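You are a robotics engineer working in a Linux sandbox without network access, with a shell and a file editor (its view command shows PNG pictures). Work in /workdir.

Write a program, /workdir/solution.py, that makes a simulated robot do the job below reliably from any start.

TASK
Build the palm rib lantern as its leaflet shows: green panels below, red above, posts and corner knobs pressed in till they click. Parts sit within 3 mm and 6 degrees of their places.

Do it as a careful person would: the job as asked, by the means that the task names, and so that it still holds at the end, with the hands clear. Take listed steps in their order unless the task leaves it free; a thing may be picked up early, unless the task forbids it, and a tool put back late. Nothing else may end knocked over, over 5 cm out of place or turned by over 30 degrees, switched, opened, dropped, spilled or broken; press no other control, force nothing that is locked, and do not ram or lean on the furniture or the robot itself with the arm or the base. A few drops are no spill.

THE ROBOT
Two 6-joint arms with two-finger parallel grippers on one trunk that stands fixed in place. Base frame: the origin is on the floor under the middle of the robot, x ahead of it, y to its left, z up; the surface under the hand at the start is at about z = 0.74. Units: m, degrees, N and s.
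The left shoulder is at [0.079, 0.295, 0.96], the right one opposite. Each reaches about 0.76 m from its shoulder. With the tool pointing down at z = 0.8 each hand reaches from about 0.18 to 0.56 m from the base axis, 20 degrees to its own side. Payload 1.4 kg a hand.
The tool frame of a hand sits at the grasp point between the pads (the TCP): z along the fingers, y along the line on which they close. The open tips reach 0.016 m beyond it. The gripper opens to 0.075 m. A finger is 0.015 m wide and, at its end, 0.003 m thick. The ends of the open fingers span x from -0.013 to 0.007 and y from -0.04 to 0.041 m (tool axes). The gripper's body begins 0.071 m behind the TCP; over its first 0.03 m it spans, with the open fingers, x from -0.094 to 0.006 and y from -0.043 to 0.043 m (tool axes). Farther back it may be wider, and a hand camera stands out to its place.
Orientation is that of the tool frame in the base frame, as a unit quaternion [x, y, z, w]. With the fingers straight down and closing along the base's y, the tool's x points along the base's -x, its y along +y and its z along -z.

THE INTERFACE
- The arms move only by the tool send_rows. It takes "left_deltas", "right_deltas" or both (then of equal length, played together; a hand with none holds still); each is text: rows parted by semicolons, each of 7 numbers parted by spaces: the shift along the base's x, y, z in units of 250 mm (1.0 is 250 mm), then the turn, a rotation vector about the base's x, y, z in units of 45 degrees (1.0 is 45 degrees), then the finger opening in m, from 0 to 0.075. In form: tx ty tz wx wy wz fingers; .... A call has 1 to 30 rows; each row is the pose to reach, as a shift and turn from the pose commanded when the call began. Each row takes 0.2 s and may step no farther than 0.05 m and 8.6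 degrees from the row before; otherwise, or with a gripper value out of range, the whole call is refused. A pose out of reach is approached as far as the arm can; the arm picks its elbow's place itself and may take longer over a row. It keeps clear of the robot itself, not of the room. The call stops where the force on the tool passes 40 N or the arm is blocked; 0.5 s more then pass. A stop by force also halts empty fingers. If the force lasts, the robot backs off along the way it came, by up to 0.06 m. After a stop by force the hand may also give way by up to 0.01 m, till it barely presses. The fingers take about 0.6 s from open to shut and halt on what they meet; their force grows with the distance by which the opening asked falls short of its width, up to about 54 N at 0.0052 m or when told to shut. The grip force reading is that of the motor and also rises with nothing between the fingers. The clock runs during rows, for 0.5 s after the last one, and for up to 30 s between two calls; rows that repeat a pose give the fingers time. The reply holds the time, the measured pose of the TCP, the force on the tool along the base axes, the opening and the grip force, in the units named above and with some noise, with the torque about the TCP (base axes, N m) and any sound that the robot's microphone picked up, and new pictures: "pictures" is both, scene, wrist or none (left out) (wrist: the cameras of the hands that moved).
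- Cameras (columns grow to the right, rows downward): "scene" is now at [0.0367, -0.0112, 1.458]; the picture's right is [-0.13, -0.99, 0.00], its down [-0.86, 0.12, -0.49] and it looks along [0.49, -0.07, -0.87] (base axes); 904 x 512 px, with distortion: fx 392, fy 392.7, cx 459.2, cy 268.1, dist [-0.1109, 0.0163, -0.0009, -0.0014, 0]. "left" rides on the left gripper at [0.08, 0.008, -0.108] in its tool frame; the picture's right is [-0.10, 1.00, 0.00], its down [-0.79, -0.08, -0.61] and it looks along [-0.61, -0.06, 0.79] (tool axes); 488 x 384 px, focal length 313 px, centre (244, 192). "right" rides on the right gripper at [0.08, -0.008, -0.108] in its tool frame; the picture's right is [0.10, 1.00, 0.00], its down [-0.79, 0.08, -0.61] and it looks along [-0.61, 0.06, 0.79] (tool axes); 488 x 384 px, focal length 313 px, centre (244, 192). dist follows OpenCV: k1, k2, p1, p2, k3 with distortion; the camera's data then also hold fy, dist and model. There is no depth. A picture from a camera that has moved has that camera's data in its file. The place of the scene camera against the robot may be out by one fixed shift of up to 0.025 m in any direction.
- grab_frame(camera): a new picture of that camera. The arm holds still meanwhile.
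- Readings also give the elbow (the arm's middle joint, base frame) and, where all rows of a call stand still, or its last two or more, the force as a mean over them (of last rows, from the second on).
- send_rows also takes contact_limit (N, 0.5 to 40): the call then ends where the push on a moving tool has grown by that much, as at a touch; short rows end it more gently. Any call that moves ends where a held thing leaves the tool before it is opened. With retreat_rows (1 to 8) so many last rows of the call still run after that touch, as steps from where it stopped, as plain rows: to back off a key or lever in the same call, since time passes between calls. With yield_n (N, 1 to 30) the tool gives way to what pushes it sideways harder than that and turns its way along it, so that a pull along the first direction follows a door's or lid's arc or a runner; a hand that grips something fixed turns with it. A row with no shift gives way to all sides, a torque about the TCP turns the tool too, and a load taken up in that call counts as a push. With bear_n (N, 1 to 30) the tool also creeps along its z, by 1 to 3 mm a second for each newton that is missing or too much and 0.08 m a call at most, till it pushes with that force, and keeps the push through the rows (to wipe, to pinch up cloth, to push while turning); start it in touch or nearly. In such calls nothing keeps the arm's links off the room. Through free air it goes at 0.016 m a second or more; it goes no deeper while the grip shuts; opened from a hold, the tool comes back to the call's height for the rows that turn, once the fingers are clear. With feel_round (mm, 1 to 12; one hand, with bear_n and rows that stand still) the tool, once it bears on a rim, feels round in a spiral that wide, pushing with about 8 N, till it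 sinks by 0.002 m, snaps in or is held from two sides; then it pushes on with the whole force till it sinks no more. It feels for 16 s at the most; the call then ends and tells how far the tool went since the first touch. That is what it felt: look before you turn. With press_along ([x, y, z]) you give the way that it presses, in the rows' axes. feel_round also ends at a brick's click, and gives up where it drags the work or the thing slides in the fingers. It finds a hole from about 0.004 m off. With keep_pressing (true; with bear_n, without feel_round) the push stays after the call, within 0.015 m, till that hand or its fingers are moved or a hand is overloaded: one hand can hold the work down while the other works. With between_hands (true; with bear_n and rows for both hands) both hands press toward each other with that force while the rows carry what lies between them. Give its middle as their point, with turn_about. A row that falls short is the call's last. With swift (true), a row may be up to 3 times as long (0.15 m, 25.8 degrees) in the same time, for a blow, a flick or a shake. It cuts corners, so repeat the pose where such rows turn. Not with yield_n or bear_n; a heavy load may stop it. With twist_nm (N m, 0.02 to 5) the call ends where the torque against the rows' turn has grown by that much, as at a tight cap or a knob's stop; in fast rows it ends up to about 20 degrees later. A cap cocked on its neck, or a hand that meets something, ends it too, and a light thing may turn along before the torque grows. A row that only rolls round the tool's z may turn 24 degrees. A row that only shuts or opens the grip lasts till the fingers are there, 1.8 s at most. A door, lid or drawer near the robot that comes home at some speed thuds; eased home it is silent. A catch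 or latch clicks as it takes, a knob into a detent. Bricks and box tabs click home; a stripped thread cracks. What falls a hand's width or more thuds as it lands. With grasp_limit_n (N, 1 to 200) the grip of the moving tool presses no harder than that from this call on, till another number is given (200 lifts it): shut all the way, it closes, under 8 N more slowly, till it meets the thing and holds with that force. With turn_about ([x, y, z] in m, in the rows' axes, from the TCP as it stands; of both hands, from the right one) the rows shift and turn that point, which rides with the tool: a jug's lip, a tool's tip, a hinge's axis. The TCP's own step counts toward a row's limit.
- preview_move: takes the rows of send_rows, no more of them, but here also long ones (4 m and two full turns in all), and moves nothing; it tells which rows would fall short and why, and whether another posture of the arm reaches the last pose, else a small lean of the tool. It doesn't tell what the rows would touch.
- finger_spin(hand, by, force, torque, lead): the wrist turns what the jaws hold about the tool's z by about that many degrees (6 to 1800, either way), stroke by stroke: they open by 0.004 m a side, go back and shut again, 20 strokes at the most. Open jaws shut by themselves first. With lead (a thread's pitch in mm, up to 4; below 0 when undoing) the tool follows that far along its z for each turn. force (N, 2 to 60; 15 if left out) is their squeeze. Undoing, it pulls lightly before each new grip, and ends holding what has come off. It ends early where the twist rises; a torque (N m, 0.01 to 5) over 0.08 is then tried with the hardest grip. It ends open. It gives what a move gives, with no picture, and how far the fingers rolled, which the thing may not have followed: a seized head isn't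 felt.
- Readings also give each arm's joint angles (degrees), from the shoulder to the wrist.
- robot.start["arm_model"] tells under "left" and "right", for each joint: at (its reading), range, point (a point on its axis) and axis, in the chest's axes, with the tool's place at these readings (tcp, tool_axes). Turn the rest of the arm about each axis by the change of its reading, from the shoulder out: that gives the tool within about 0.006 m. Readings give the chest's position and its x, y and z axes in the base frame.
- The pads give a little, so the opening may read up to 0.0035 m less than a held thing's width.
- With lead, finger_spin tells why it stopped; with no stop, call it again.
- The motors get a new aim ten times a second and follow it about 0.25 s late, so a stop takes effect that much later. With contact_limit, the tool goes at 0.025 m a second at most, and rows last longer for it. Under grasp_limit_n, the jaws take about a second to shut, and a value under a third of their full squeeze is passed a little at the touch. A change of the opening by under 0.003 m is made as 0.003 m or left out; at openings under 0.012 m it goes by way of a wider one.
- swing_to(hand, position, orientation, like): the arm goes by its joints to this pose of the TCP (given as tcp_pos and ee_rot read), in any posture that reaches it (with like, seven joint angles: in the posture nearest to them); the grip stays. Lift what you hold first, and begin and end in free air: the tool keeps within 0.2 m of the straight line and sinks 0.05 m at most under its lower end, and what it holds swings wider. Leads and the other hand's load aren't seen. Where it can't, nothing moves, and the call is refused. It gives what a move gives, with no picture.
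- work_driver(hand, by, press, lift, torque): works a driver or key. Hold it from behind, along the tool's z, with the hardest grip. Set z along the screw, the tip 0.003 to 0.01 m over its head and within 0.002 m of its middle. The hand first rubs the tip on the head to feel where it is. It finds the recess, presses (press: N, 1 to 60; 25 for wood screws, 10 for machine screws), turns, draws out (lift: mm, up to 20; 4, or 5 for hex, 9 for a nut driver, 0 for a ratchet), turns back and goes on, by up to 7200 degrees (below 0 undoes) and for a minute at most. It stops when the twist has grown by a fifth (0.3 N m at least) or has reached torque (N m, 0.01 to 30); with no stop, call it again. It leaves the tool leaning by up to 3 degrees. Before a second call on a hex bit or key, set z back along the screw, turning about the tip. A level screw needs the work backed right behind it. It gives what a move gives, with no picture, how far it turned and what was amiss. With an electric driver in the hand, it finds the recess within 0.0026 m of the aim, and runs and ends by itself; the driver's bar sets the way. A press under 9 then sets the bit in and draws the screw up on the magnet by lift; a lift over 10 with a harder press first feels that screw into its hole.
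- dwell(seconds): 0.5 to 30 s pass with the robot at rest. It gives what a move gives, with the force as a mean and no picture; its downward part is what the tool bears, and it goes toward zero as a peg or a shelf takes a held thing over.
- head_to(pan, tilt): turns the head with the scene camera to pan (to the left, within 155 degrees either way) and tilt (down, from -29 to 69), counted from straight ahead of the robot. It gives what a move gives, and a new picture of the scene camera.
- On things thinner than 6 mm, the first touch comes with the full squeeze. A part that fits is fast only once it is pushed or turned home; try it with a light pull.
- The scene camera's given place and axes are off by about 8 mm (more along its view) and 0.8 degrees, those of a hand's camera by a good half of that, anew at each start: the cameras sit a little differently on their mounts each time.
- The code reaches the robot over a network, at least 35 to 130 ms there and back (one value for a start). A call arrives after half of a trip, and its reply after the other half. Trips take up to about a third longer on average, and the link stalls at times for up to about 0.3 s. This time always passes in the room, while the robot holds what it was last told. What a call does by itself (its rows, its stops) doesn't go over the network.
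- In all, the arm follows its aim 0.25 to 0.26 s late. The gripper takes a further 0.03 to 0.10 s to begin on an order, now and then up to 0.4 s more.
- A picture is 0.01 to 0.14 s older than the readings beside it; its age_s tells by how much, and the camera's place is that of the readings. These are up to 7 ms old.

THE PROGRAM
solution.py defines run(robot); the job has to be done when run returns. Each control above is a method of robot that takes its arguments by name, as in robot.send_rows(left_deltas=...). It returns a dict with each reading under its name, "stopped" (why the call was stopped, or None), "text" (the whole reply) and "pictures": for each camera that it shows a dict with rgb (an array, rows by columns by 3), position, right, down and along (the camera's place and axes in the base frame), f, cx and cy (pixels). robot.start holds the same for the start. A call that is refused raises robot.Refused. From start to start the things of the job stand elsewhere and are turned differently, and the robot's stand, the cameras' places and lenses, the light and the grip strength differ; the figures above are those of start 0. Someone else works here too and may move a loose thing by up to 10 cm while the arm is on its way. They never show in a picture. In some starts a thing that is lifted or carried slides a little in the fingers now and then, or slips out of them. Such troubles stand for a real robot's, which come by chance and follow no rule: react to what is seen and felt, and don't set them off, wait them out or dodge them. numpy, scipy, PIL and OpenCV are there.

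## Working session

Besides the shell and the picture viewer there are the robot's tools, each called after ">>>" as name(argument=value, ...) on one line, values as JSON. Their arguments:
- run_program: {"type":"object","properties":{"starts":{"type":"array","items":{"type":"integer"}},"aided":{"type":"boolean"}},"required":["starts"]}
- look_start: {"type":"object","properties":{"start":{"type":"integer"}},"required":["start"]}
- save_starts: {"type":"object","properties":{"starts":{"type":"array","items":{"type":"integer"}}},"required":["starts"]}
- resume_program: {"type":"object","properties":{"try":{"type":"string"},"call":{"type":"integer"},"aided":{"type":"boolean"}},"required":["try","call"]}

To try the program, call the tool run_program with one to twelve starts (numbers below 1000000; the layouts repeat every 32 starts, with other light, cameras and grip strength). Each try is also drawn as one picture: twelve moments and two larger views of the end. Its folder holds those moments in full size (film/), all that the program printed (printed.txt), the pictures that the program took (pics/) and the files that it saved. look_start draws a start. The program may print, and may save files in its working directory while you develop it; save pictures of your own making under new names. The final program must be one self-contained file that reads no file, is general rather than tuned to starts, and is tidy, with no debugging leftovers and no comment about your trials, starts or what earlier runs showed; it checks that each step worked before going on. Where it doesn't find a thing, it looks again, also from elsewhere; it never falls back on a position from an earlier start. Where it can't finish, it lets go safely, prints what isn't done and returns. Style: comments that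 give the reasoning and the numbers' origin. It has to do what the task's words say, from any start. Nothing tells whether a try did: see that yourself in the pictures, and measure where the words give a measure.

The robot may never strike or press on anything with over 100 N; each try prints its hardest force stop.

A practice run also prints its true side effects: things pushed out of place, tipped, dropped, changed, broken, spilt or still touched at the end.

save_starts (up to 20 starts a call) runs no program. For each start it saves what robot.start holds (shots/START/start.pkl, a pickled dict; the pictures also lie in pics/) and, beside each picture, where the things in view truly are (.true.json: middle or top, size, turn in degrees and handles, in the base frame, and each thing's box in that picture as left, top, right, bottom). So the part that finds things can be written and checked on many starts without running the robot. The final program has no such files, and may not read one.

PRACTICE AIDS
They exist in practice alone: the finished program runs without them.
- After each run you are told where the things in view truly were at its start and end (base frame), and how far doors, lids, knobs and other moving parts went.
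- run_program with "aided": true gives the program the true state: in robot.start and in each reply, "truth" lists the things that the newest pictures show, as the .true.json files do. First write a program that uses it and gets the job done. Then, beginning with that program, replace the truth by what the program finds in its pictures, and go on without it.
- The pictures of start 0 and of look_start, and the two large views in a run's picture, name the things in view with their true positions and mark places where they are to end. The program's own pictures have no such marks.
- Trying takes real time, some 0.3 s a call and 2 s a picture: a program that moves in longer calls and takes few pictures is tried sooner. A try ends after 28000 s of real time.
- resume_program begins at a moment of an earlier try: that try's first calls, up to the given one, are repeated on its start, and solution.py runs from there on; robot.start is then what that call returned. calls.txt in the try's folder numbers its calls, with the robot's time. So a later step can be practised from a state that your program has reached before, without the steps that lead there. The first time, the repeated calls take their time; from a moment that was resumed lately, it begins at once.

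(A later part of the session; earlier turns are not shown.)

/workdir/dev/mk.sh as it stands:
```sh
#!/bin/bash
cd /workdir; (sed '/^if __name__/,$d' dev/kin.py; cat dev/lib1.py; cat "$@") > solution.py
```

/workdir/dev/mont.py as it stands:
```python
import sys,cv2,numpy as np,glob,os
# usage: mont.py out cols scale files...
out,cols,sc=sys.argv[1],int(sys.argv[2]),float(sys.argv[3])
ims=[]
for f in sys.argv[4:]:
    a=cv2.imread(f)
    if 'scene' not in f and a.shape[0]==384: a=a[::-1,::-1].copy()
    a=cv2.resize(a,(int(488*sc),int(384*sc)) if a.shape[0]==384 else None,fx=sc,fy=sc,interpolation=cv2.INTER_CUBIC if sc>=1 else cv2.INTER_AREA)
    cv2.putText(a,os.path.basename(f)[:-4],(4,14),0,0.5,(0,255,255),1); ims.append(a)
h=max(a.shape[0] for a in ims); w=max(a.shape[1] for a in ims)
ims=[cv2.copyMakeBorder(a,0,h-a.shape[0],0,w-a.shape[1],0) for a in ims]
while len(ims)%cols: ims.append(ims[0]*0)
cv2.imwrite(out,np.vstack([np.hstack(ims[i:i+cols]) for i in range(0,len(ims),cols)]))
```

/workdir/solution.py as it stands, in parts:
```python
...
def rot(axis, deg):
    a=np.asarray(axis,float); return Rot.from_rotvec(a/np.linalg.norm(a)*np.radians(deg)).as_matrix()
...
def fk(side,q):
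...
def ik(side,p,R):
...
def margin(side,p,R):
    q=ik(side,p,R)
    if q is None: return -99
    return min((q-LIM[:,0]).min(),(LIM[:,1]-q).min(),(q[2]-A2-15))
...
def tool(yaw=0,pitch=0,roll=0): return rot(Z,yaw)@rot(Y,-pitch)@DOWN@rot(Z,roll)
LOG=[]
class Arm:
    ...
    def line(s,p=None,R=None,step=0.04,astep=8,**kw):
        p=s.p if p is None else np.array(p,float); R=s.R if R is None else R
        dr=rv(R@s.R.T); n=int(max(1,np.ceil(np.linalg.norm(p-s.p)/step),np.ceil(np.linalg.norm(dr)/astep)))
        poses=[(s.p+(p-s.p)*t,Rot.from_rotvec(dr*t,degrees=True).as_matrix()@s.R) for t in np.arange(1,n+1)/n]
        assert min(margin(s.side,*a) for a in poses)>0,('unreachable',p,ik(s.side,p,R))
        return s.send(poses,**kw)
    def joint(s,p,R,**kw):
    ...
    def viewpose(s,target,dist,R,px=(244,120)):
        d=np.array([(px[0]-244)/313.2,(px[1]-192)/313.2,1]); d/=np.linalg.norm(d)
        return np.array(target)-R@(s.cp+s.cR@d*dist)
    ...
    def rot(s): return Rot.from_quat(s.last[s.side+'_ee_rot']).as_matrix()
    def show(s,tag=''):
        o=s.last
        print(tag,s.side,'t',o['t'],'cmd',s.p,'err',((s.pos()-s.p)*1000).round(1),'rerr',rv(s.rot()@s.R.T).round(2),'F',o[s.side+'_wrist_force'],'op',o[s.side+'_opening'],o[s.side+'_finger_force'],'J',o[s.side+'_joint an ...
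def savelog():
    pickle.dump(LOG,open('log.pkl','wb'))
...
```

View /tmp/a.png

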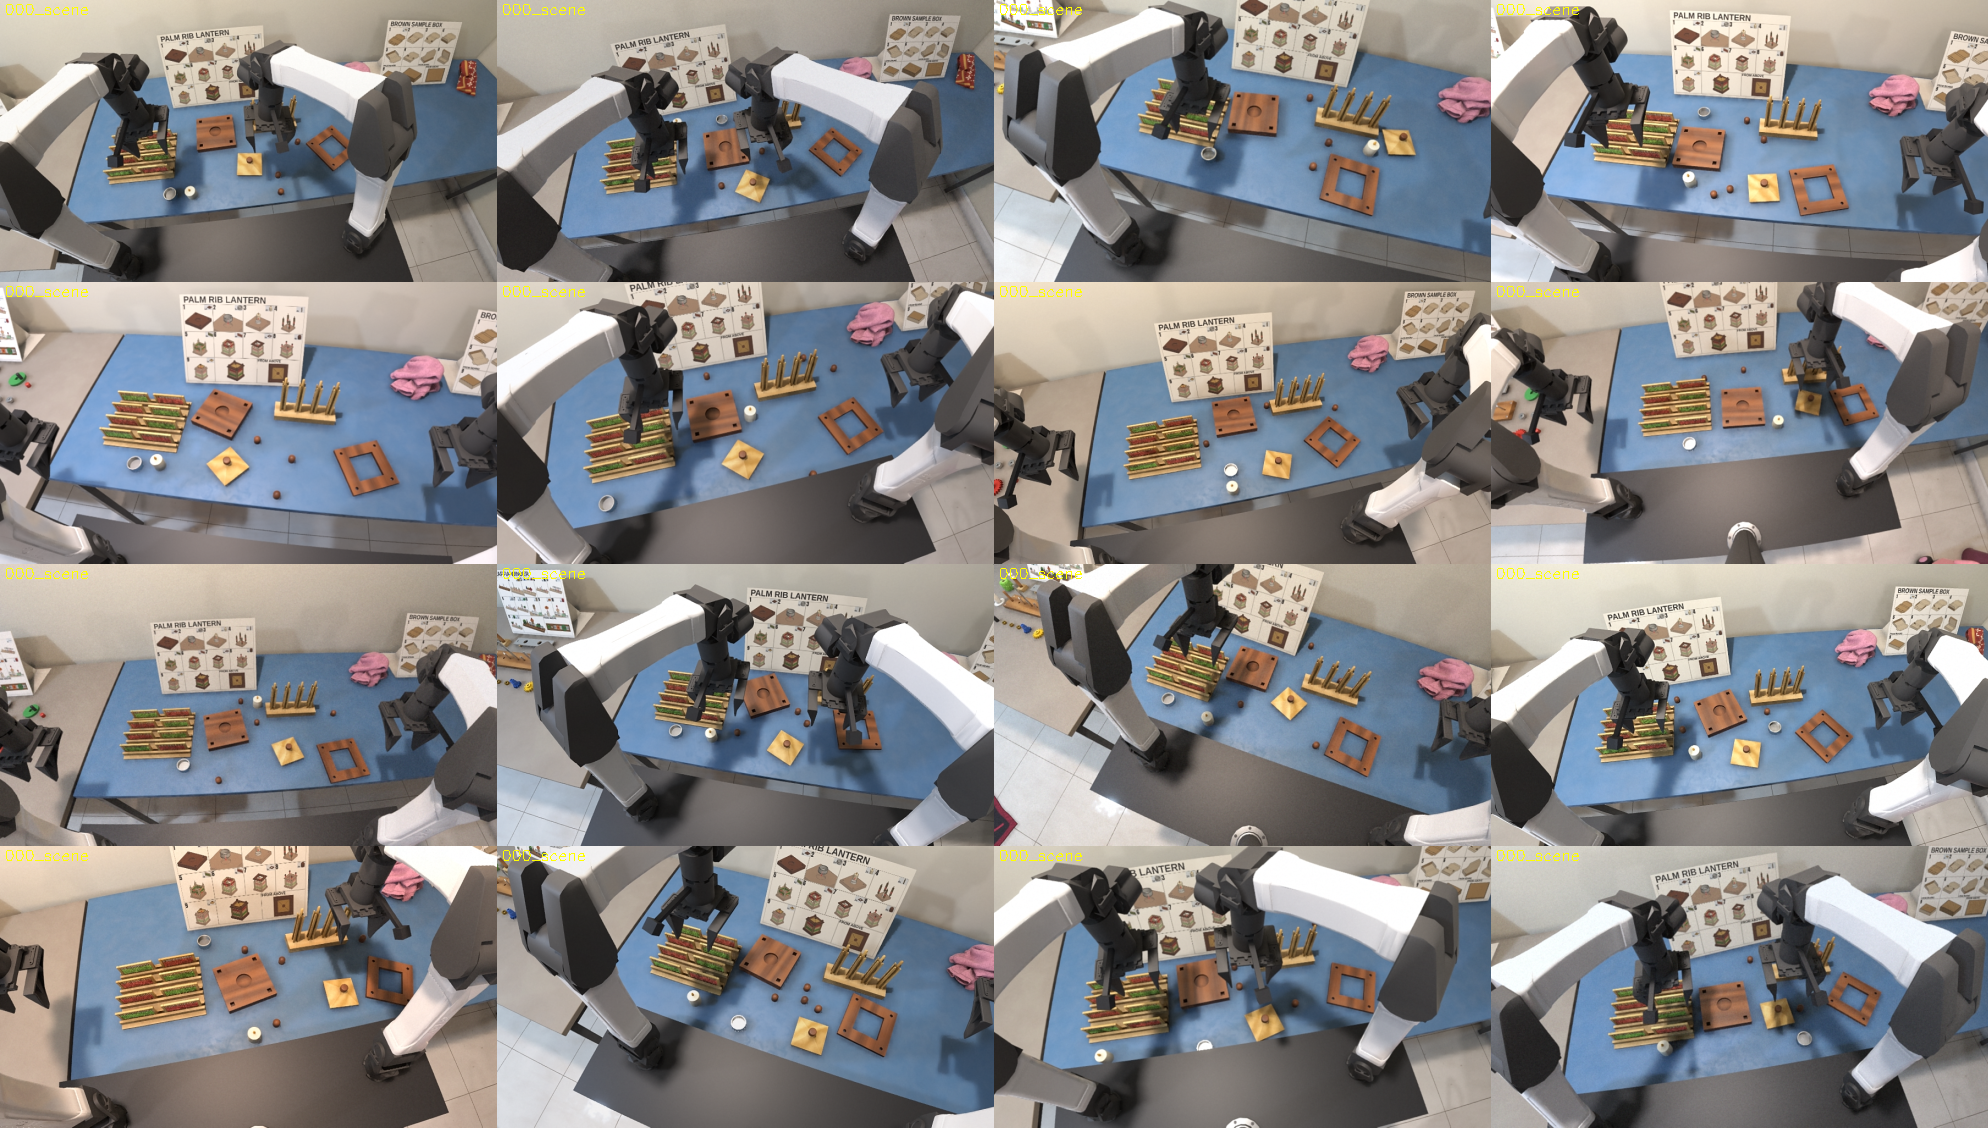

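View /tmp/b.png

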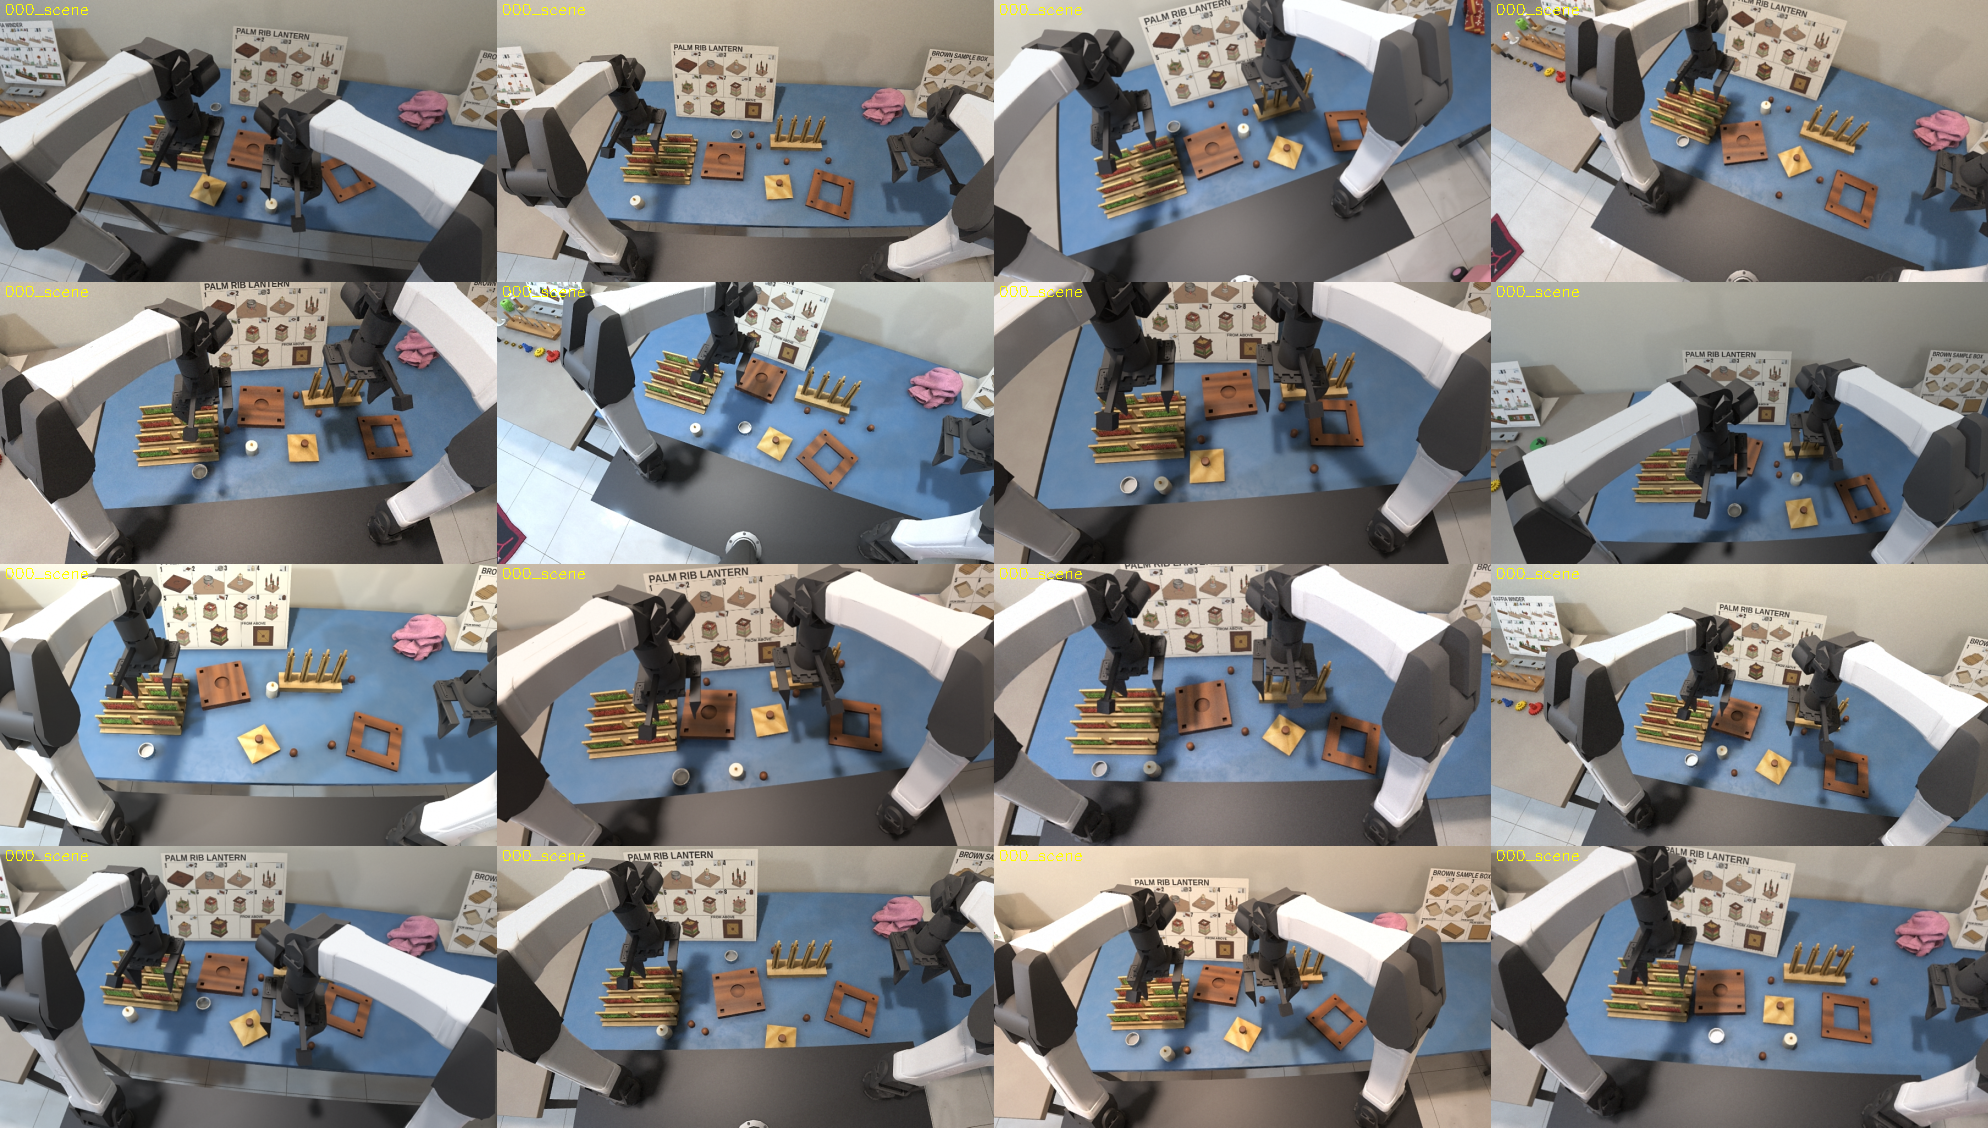

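```bash
cd /workdir; cat > dev/e3.py <<'E'
def run(robot):
    L=Arm(robot,'left'); R=Arm(robot,'right')
    parkL=fk('left',[-60,-10,100,80,90,0]); parkR=fk('right',[-60,-10,100,80,90,0])
    L.joint(*parkL); R.joint(*parkR)
    o=robot.head_to(pan=0,tilt=62); LOG.append(('head',0,0,0,o))
    T={t['name']:t for t in o['truth']}
    rng=np.random.default_rng(0)
    def safe(A,p,Rm):
        if margin(A.side,p,Rm)<4: return False
        pts=np.array([[0,0,0.016],[0.08,0,-0.108],[-0.094,0,-0.07]])@Rm.T+p
        for q in pts:
            if q[0]<0.2 and abs(q[1])<0.45: return False
        return p[2]>0.87 and pts[1,2]>0.92 and (p[2]>0.95 or p[0]<0.38)
    def tour(A,t,n):
        k=0
        while k<n:
            Rm=tool(rng.uniform(-100,100),rng.uniform(-25,35))@rot(X,rng.uniform(-25,25))
            p=A.viewpose(t,rng.uniform(0.26,0.38),Rm,px=(244+rng.uniform(-80,80),rng.uniform(80,130)))
            if not safe(A,p,Rm): continue
            q0=ik(A.side,A.p,A.R); q1=ik(A.side,p,Rm)
            if k and not all(safe(A,*fk(A.side,q0+(q1-q0)*u)) for u in np.linspace(0,1,10)): continue
            A.joint(p,Rm,hold=2,pictures='wrist'); k+=1
    R.joint([0.3,-0.4,1.0],tool(0,0))
    tour(R,T['top frame']['centre'],14)
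    R.line(R.p*[1,1,0]+[0,0,max(R.p[2],0.93)])
    R.joint([0.3,-0.15,1.0],tool(0,0))
    tour(R,T['lantern base']['centre'],18)
    R.joint([0.3,-0.15,1.0],tool(0,0))
    R.joint(*parkR)
    L.joint([0.3,0.15,1.0],tool(0,0))
    tour(L,T['lantern base']['centre'],18)
    # finger pictures
    L.joint([0.33,0.12,1.0],tool(0,0))
    for g in (0.075,0.05,0.025,0.012,0.0,0.075):
        L.line(g=g,hold=4,pictures='wrist'); L.show()
    # each looks at the other
    for Rm in (tool(0,0),tool(-45,0),tool(-90,0),tool(60,0)):
        L.joint([0.36,0.10,0.98],Rm)
        for Rv,t in ((tool(80,50),[0.36,0.10,1.06]),):
            p=R.viewpose(t,0.33,Rv,px=(244,130)); print(p,ik('right',p,Rv))
            R.joint(p,Rv,hold=2,pictures='both')
    savelog()
E
dev/mk.sh dev/e3.py; python3 - <<'E'
import sys; sys.path.insert(0,'/workdir')
from solution import *
import pickle
class Rb: start=pickle.load(open('/workdir/shots/18/start.pkl','rb'))
R=Arm(Rb,'right'); Rv=tool(80,50); p=R.viewpose([0.36,0.1,1.06],0.33,Rv,px=(244,130)); print(p,ik('right',p,Rv))
for Rm in (tool(0,0),tool(-45,0),tool(-90,0),tool(60,0)): print(ik('left',[0.36,0.1,0.98],Rm))
E
```

```text
[ 0.3342 -0.0835  1.1301] [ 24.8349  -1.3967  79.8443  67.3075  51.0405 -42.7271]
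[30.1735 28.839  68.3324 82.8285 90.     30.1735]
[ 34.9146  30.4169  65.932   83.6511  90.     -10.0854]
[ 39.1226  25.9425  72.631   81.4266  90.     -50.8774]
[26.6923 19.5698 81.5884 78.8418 90.     86.6923]
```

>>> run_program(starts=[18,14], aided=true)

```text
start 18: the program ran to its end; ended at 183 s after 74 calls; force stops 0; side effects: none; picture: runs/006_start18/film.png
truly, at the start (base frame, m): lantern base middle [0.366, -0.033, 0.752], turned -87.0 degrees; candle cup middle [0.491, 0.067, 0.751], turned -155.0 degrees; battery candle middle [0.393, -0.147, 0.771], turned -94.0 degrees; green woven panel middle [0.285, 0.269, 0.776], turned -90.0 degrees; green woven panel middle [0.335, 0.141, 0.776], turned -90.0 degrees; green woven panel middle [0.435, 0.269, 0.776], turned -90.0 degrees; green woven panel middle [0.385, 0.141, 0.776], turned -90.0 degrees; red woven panel middle [0.335, 0.269, 0.776], turned -90.0 degrees; red woven panel middle [0.285, 0.141, 0.776], turned -90.0 degrees; red woven panel middle [0.385, 0.269, 0.776], turned -90.0 degrees; red woven panel middle [0.435, 0.141, 0.776], turned -90.0 degrees; top frame middle [0.286, -0.494, 0.745], turned 75.0 degrees; lantern roof middle [0.283, -0.25, 0.765], turned 48.0 degrees; grooved post middle [0.45, -0.235, 0.829], turned -90.0 degrees; corner knob middle [0.47, -0.18, 0.752], turned 57.0 degrees; grooved post middle [0.45, -0.285, 0.829], turned -90.0 degrees
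truly, at the end (base frame, m): lantern base middle [0.366, -0.033, 0.752], turned -87.0 degrees; candle cup middle [0.491, 0.067, 0.751], turned -155.0 degrees; battery candle middle [0.393, -0.147, 0.771], turned -94.0 degrees; green woven panel middle [0.285, 0.269, 0.776], turned -90.0 degrees; green woven panel middle [0.335, 0.141, 0.776], turned -90.0 degrees; green woven panel middle [0.435, 0.269, 0.776], turned -90.0 degrees; green woven panel middle [0.385, 0.141, 0.776], turned -90.0 degrees; red woven panel middle [0.335, 0.269, 0.776], turned -90.0 degrees; red woven panel middle [0.285, 0.141, 0.776], turned -90.0 degrees; red woven panel middle [0.385, 0.269, 0.776], turned -90.0 degrees; red woven panel middle [0.435, 0.141, 0.776], turned -90.0 degrees; top frame middle [0.286, -0.494, 0.745], turned 75.0 degrees; lantern roof middle [0.283, -0.25, 0.765], turned 48.0 degrees; grooved post middle [0.45, -0.235, 0.829], turned -90.0 degrees; corner knob middle [0.47, -0.18, 0.752], turned 57.0 degrees; grooved post middle [0.45, -0.285, 0.829], turned -90.0 degrees
 left t 157.2 cmd [0.33 0.12 1.  ] err [ 5.  -2.2 -2.6] rerr [-0.34 -0.11 -0.46] F [1.8, -0.8, 1.3] op 0.0749 0.1 J [29.7, 21.4, 0.0, 75.1, 83.2, 89.8, 29.1] None
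 left t 158.9 cmd [0.33 0.12 1.  ] err [ 3.9 -1.  -2.5] rerr [ 0.11  0.11 -0.46] F [0.3, 0.0, 0.0] op 0.05 0.0 J [29.7, 21.4, 0.0, 75.1, 83.6, 90.0, 29.3] None
 left t 160.7 cmd [0.33 0.12 1.  ] err [ 4.  -0.9 -2.6] rerr [-0.    0.11 -0.23] F [-0.3, 0.2, -0.7] op 0.0248 0.1 J [29.7, 21.4, 0.0, 75.1, 83.6, 90.0, 29.4] None
 left t 162.5 cmd [0.33 0.12 1.  ] err [ 4.1 -0.8 -2.5] rerr [-0.    0.11 -0.11] F [0.4, -0.7, 0.5] op 0.0119 0.0 J [29.6, 21.4, 0.0, 75.1, 83.6, 90.0, 29.5] None
 left t 164.3 cmd [0.33 0.12 1.  ] err [ 4.1 -0.8 -2.5] rerr [-0.    0.11 -0.23] F [-0.6, 0.3, -0.8] op 0.0 39.2 J [29.6, 21.4, 0.0, 75.1, 83.6, 90.0, 29.4] None
 left t 166.3 cmd [0.33 0.12 1.  ] err [ 4.1 -0.7 -2.5] rerr [-0.    0.11 -0.11] F [-0.8, -0.2, 0.1] op 0.0749 0.1 J [29.6, 21.4, 0.0, 75.1, 83.6, 90.0, 29.5] None
[ 0.3342 -0.0835  1.1301] [ 24.8349  -1.3967  79.8443  67.3075  51.0405 -42.7271]
[ 0.3342 -0.0835  1.1301] [ 24.8349  -1.3967  79.8443  67.3075  51.0405 -42.7271]
[ 0.3342 -0.0835  1.1301] [ 24.8349  -1.3967  79.8443  67.3075  51.0405 -42.7271]
[ 0.3342 -0.0835  1.1301] [ 24.8349  -1.3967  79.8443  67.3075  51.0405 -42.7271]

start 14: the program crashed; ended at 46 s after 18 calls; force stops 0; side effects: none; picture: runs/006_start14/film.png
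truly, at the start (base frame, m): lantern base middle [0.406, 0.066, 0.752], turned -177.0 degrees; candle cup middle [0.192, 0.076, 0.751], turned 100.0 degrees; battery candle middle [0.206, 0.368, 0.771], turned -179.0 degrees; green woven panel middle [0.285, 0.369, 0.776], turned -90.0 degrees; green woven panel middle [0.335, 0.241, 0.776], turned -90.0 degrees; green woven panel middle [0.435, 0.369, 0.776], turned -90.0 degrees; green woven panel middle [0.385, 0.241, 0.776], turned -90.0 degrees; red woven panel middle [0.335, 0.369, 0.776], turned -90.0 degrees; red woven panel middle [0.285, 0.241, 0.776], turned -90.0 degrees; red woven panel middle [0.385, 0.369, 0.776], turned -90.0 degrees; red woven panel middle [0.435, 0.241, 0.776], turned -90.0 degrees; top frame middle [0.315, -0.411, 0.745], turned 156.0 degrees; lantern roof middle [0.243, -0.106, 0.765], turned -165.0 degrees; grooved post middle [0.45, -0.135, 0.829], turned -90.0 degrees; corner knob middle [0.587, -0.362, 0.752], turned -56.0 degrees; grooved post middle [0.45, -0.185, 0.829], turned -90.0 degrees
truly, at the end (base frame, m): lantern base middle [0.406, 0.066, 0.752], turned -177.0 degrees; candle cup middle [0.192, 0.076, 0.751], turned 100.0 degrees; battery candle middle [0.206, 0.368, 0.771], turned -179.0 degrees; green woven panel middle [0.285, 0.369, 0.776], turned -90.0 degrees; green woven panel middle [0.335, 0.241, 0.776], turned -90.0 degrees; green woven panel middle [0.435, 0.369, 0.776], turned -90.0 degrees; green woven panel middle [0.385, 0.241, 0.776], turned -90.0 degrees; red woven panel middle [0.335, 0.369, 0.776], turned -90.0 degrees; red woven panel middle [0.285, 0.241, 0.776], turned -90.0 degrees; red woven panel middle [0.385, 0.369, 0.776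], turned -90.0 degrees; red woven panel middle [0.435, 0.241, 0.776], turned -90.0 degrees; top frame middle [0.315, -0.411, 0.745], turned 156.0 degrees; lantern roof middle [0.243, -0.106, 0.765], turned -165.0 degrees; grooved post middle [0.45, -0.135, 0.829], turned -90.0 degrees; corner knob middle [0.587, -0.362, 0.752], turned -56.0 degrees; grooved post middle [0.45, -0.185, 0.829], turned -90.0 degrees
Traceback (most recent call last):
  File "solution.py", line 111, in run
    R.line(R.p*[1,1,0]+[0,0,max(R.p[2],0.93)])
    ~~~~~~^^^^^^^^^^^^^^^^^^^^^^^^^^^^^^^^^^^^
  File "solution.py", line 66, in line
    assert min(margin(s.side,*a) for a in poses)>0,('unreachable',p,ik(s.side,p,R))
           ^^^^^^^^^^^^^^^^^^^^^^^^^^^^^^^^^^^^^^^
AssertionError: ('unreachable', array([ 0.3465, -0.4159,  0.93  ]), array([-15.6589,  35.525 ,  75.8969,  88.1309,  94.6995, -28.0582]))
```

```bash
cd /workdir/runs/006_start18; ls pics | grep png | tail -22 | tr '\n' ' '; python3 /workdir/dev/mont.py /tmp/a.png 3 1.3 $(ls pics/*_left.png | tail -6);  python3 /workdir/dev/mont.py /tmp/b.png 2 2 $(ls pics/*_right.png | tail -4)
```

```text
071_left.png 072_left.png 074_left.png 075_left.png 076_left.png 077_left.png 079_left.png 080_left.png 082_left.png 084_left.png 085_left.png 086_left.png 087_left.png 088_left.png 091_right.png 091_scene.png 093_right.png 093_scene.png 095_right.png 095_scene.png 097_right.png 097_scene.png 
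```

View /tmp/a.png

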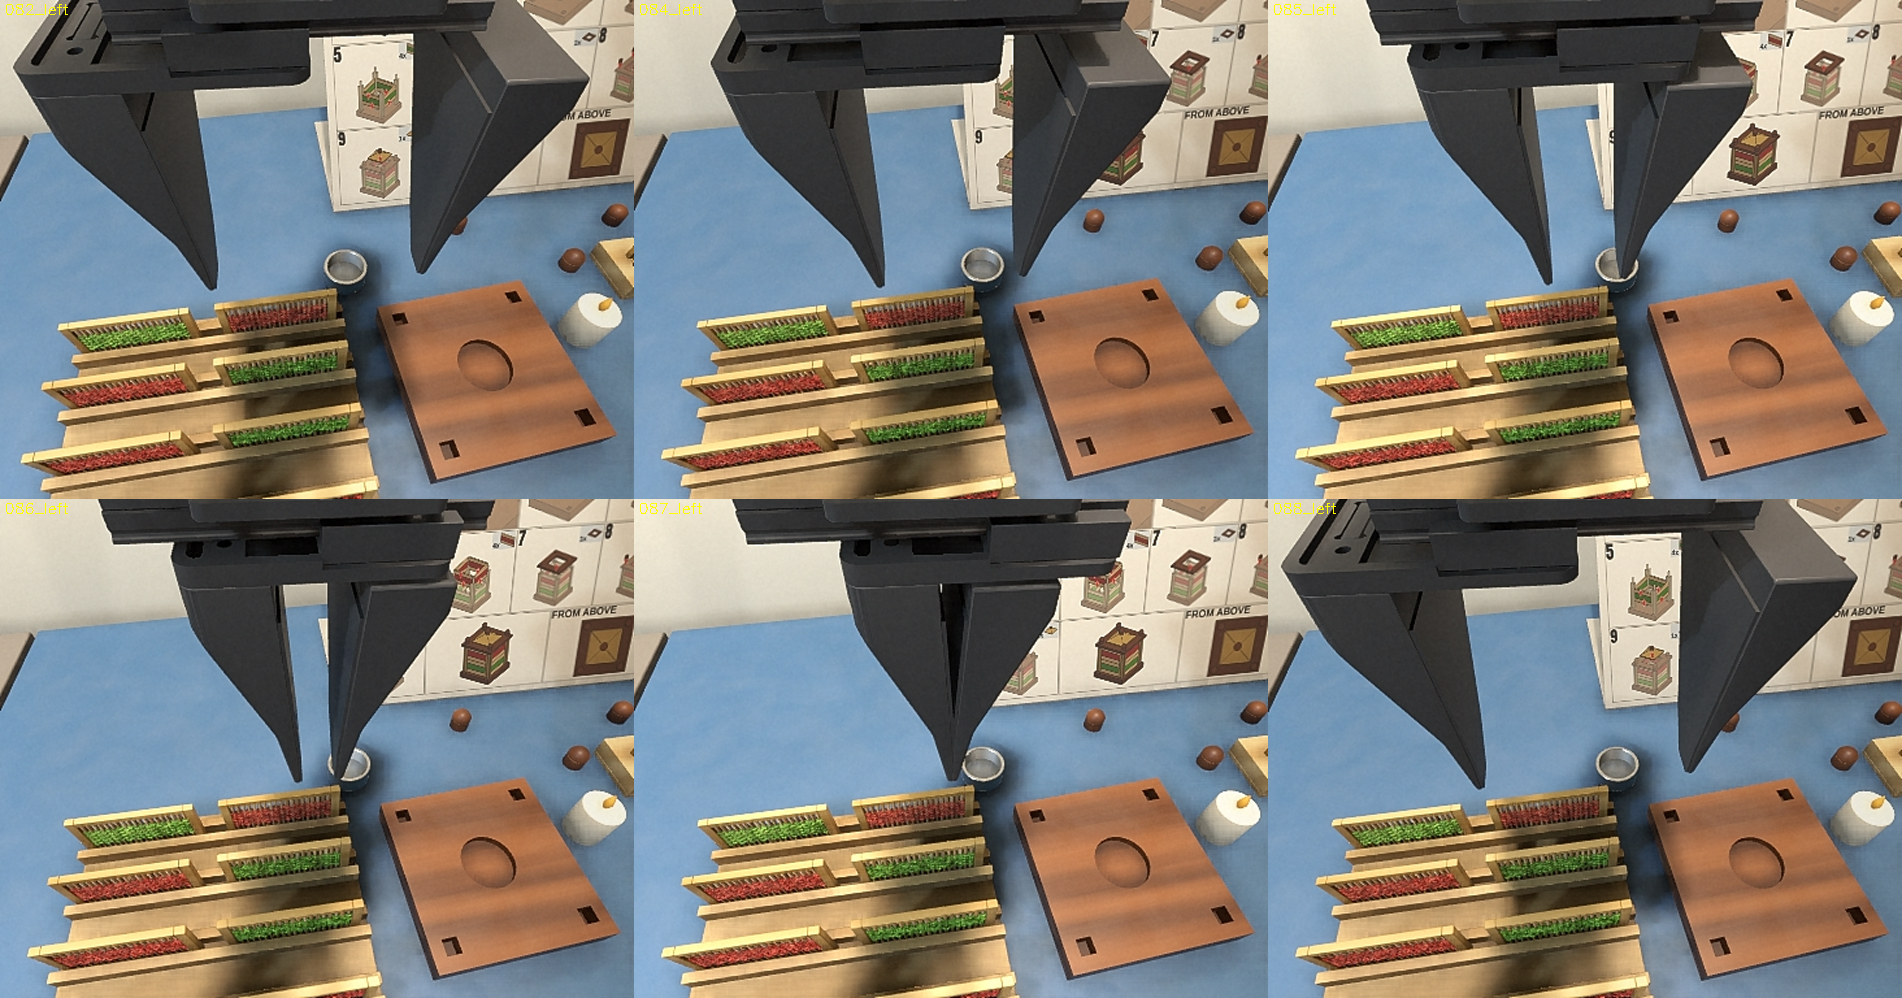

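View /tmp/b.png

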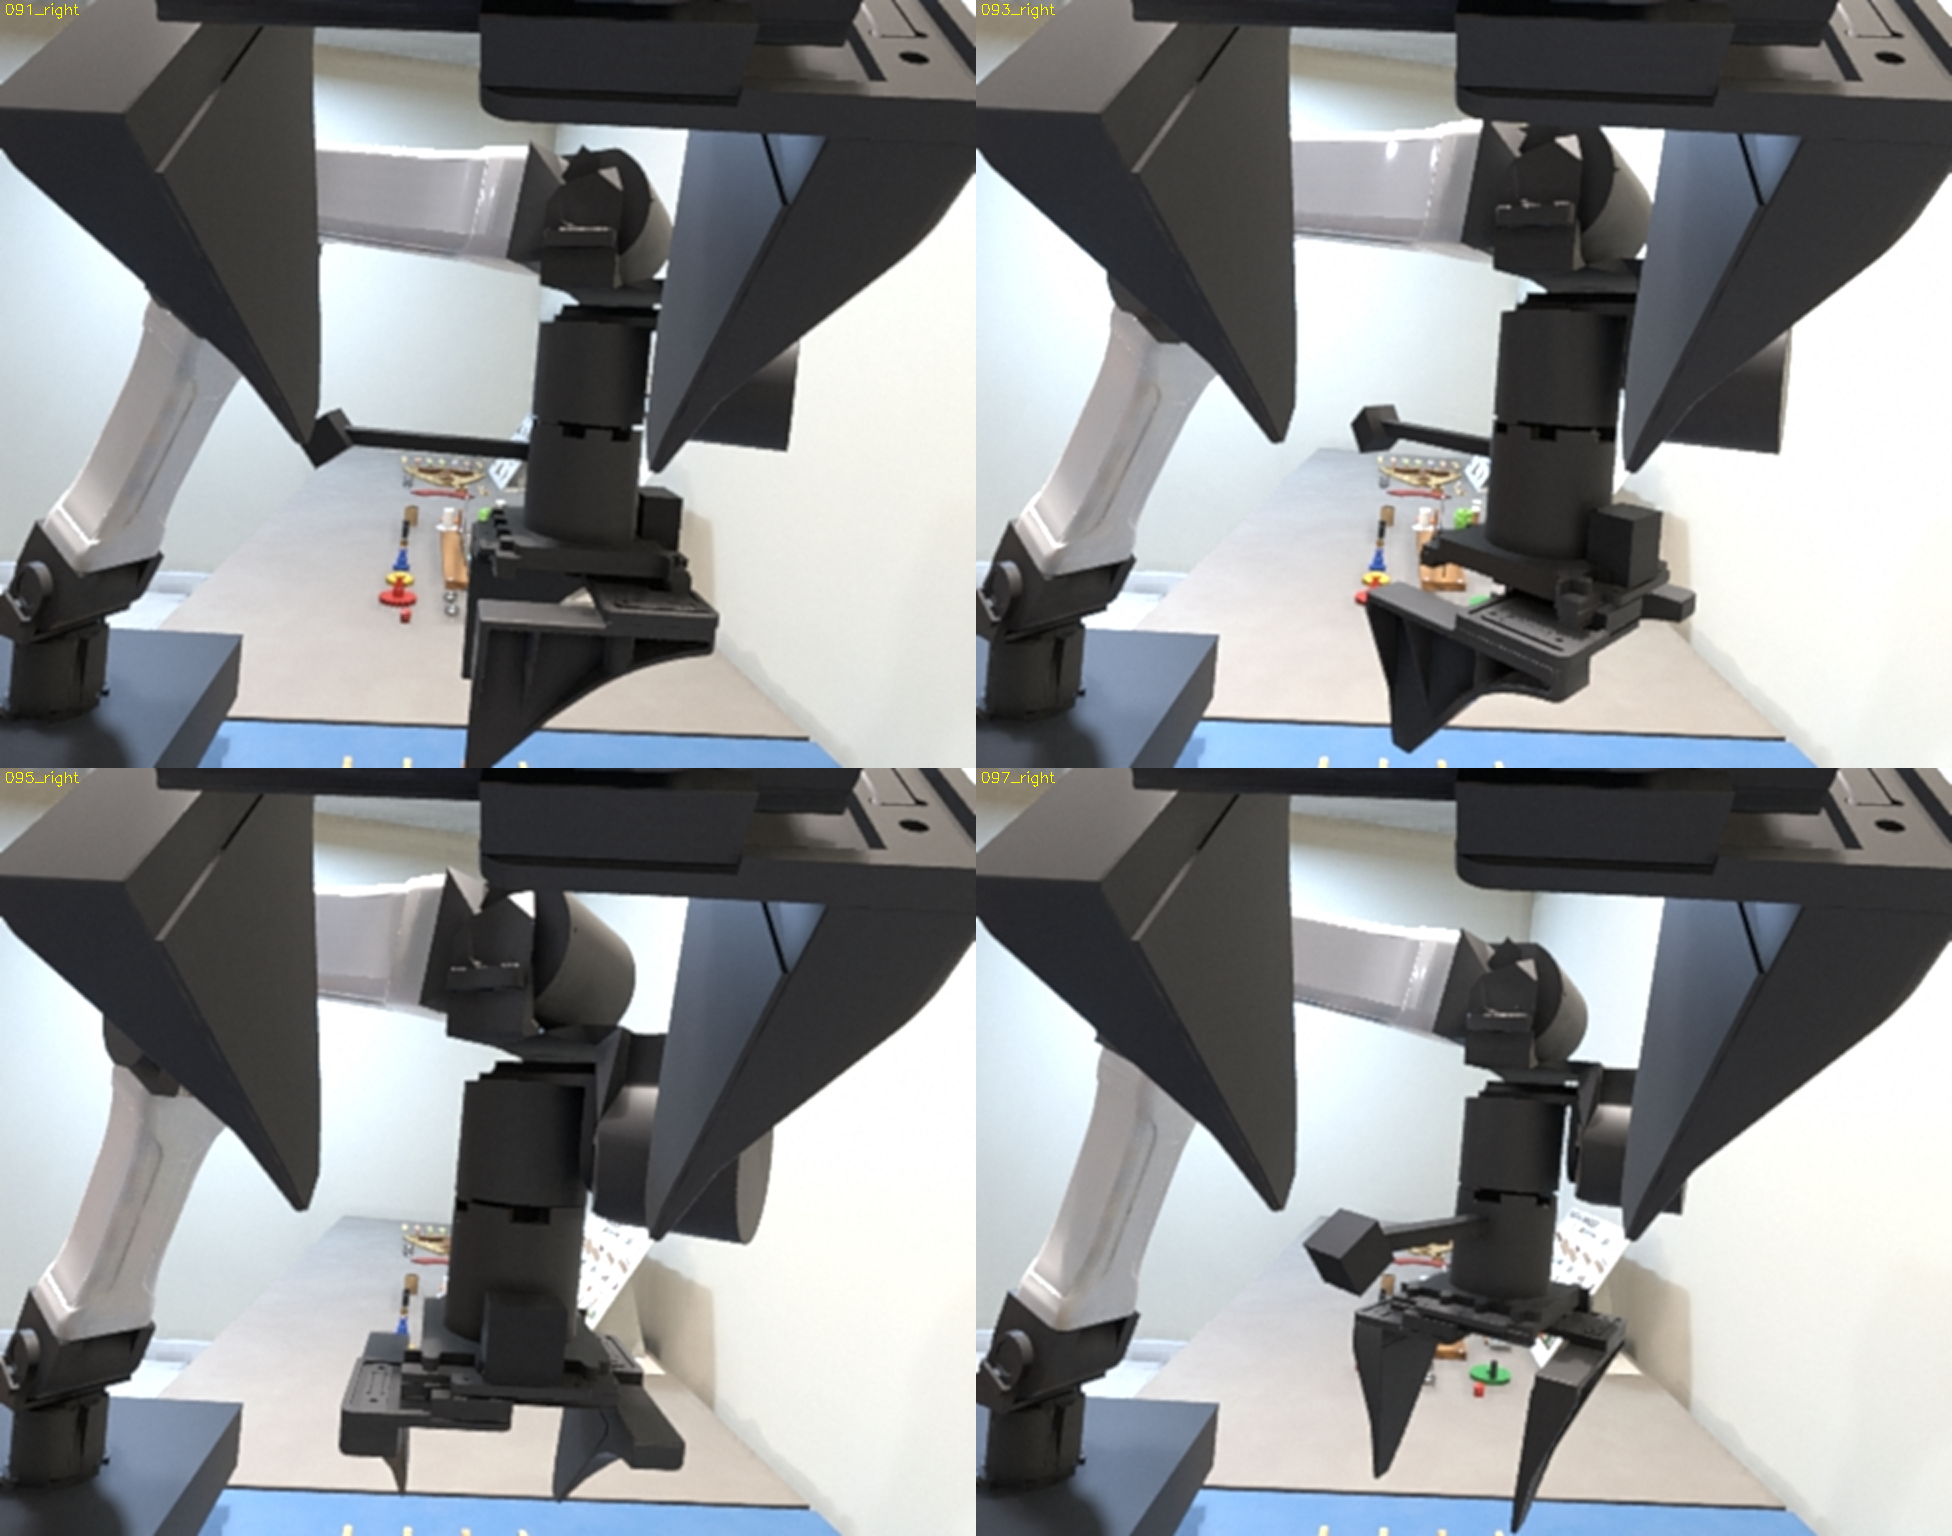

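```bash
cd /workdir; cat > dev/vis0.py <<'E'
import numpy as np, cv2, pickle
from scipy.spatial.transform import Rotation as Rot
from scipy.optimize import least_squares
from scipy.ndimage import map_coordinates
from kin import *
np.set_printoptions(precision=3, suppress=True, linewidth=200)
def T(R=None,p=None):
    M=np.eye(4)
    if R is not None: M[:3,:3]=R
    if p is not None: M[:3,3]=p
    return M
def exp(x): return T(Rot.from_rotvec(x[3:6]).as_matrix(),x[:3])
def log(M): return np.r_[M[:3,3],Rot.from_matrix(M[:3,:3]).as_rotvec()]
inv=np.linalg.inv
def ap(M,P): return P@M[:3,:3].T+M[:3,3]
class View:
    def __init__(s,pic):
        s.rgb=pic['rgb']; s.img=s.rgb.astype(np.float32); s.f=pic['f']; s.fy=pic.get('fy',s.f); s.c=np.array([pic['cx'],pic['cy']]); s.dist=pic.get('dist')
        s.T=T(np.array([pic['right'],pic['down'],pic['along']]).T,pic['position'])
        u,_,v=np.linalg.svd(s.T[:3,:3]); s.T[:3,:3]=u@v
    def proj(s,Pc):
        x=Pc[:,:2]/Pc[:,2:]
        if s.dist is not None:
            k1,k2,p1,p2,k3=s.dist; r=(x*x).sum(1); a,b=x.T
            x=x*(1+k1*r+k2*r*r+k3*r**3)[:,None]+np.c_[2*p1*a*b+p2*(r+2*a*a),p1*(r+2*b*b)+2*p2*a*b]
        return x*[s.f,s.fy]+s.c-0.5
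    def sample(s,uv):
        sh=uv.shape[:-1]; m=uv.reshape(-1,1,2).astype(np.float32)
        return np.stack([map_coordinates(s.img[...,k],[m[:,0,1],m[:,0,0]],order=1,mode='nearest') for k in range(3)],-1).reshape(*sh,3)
def seg(a,b,step=0.004,end=0.1):
    a,b=np.array(a,float),np.array(b,float); L=np.linalg.norm(b-a); n=max(2,int(L/step)); m=min(0.002/L,0.3)
    t=np.linspace(m,1-m,n)[:,None]
    return np.c_[a+(b-a)*t,np.tile((b-a)/L,(n,1))]
def square(h,z,c=(0,0),step=0.004):
    P=[(c[0]+h*x,c[1]+h*y,z) for x,y in ((1,1),(-1,1),(-1,-1),(1,-1))]
    return np.vstack([seg(P[i],P[(i+1)%4],step) for i in range(4)])
def circle(r,z,c=(0,0),n=32):
    a=np.arange(n)*2*np.pi/n
    return np.c_[c[0]+r*np.cos(a),c[1]+r*np.sin(a),np.full(n,z),-np.sin(a),np.cos(a),0*a]
def search(v,uv,n,L):
    s=np.arange(-L-1,L+1.01,0.5); t=n[:,::-1]*[1,-1]
    pr=sum(v.sample(uv[:,None]+n[:,None]*s[None,:,None]+k*t[:,None]) for k in (-1,0,1))/3
    g=np.linalg.norm(pr[:,2:]-pr[:,:-2],axis=2); s=s[1:-1]
    pk=(g[:,1:-1]>=g[:,:-2])&(g[:,1:-1]>g[:,2:])
    sc=np.where(pk,g[:,1:-1]*np.exp(-0.5*(s[1:-1]/L)**2),0); i=sc.argmax(1)+1; r=np.arange(len(uv))
    a,b,c=g[r,i-1],g[r,i],g[r,i+1]
    return s[i]+0.25*(a-c)/np.minimum(a-2*b+c,-1e-6), np.where(sc.max(1)>0,b,0)
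def gripmask(v):
    a=cv2.GaussianBlur(v.img,(0,0),1); mx=a.max(2); mn=a.min(2)
    return None
def draw(v,sets,s=2):
    im=cv2.resize(v.rgb[...,::-1],None,fx=s,fy=s,interpolation=cv2.INTER_CUBIC)
    for uv,col in sets:
        for p in uv:
            if abs(p).max()<5000: cv2.circle(im,tuple((((p+0.5)*s-0.5)*16).astype(int)),12,col,-1,cv2.LINE_AA,4)
    return im
E
cat > /tmp/c1.py <<'E'
import sys; sys.path.insert(0,'/workdir/dev')
from vis0 import *
LOG=pickle.load(open('/workdir/runs/006_start18/log.pkl','rb'))
pics=[(s,o) for s,p,R,g,o in LOG if s!='head' and o.get('pictures') and s in o['pictures']]
print(len(pics))
base=T(rot(Z,-87),[0.366,-0.033,0.764]); frame=T(rot(Z,75),[0.286,-0.494,0.75])
C=[(x*0.056,y*0.056) for x in (1,-1) for y in (1,-1)]
Eb=np.vstack([square(0.075,0),circle(0.023,0)]+[square(0.0055,0,c) for c in C])
Ef=np.vstack([square(0.075,0),square(0.038,0)]+[circle(0.0045,0,c,8) for c in C])
ims=[]
for k in list(range(0,50,3))[:16]:
    s,o=pics[k]; v=View(o['pictures'][s]); M,E=(frame,Ef) if k<14 else (base,Eb)
    ims.append(draw(v,[(v.proj(ap(inv(v.T)@M,E[:,:3])),(0,255,0))],1))
cv2.imwrite('/tmp/a.png',np.vstack([np.hstack(ims[i:i+4]) for i in range(0,16,4)]))
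E
python3 /tmp/c1.py
```

```text
60
```

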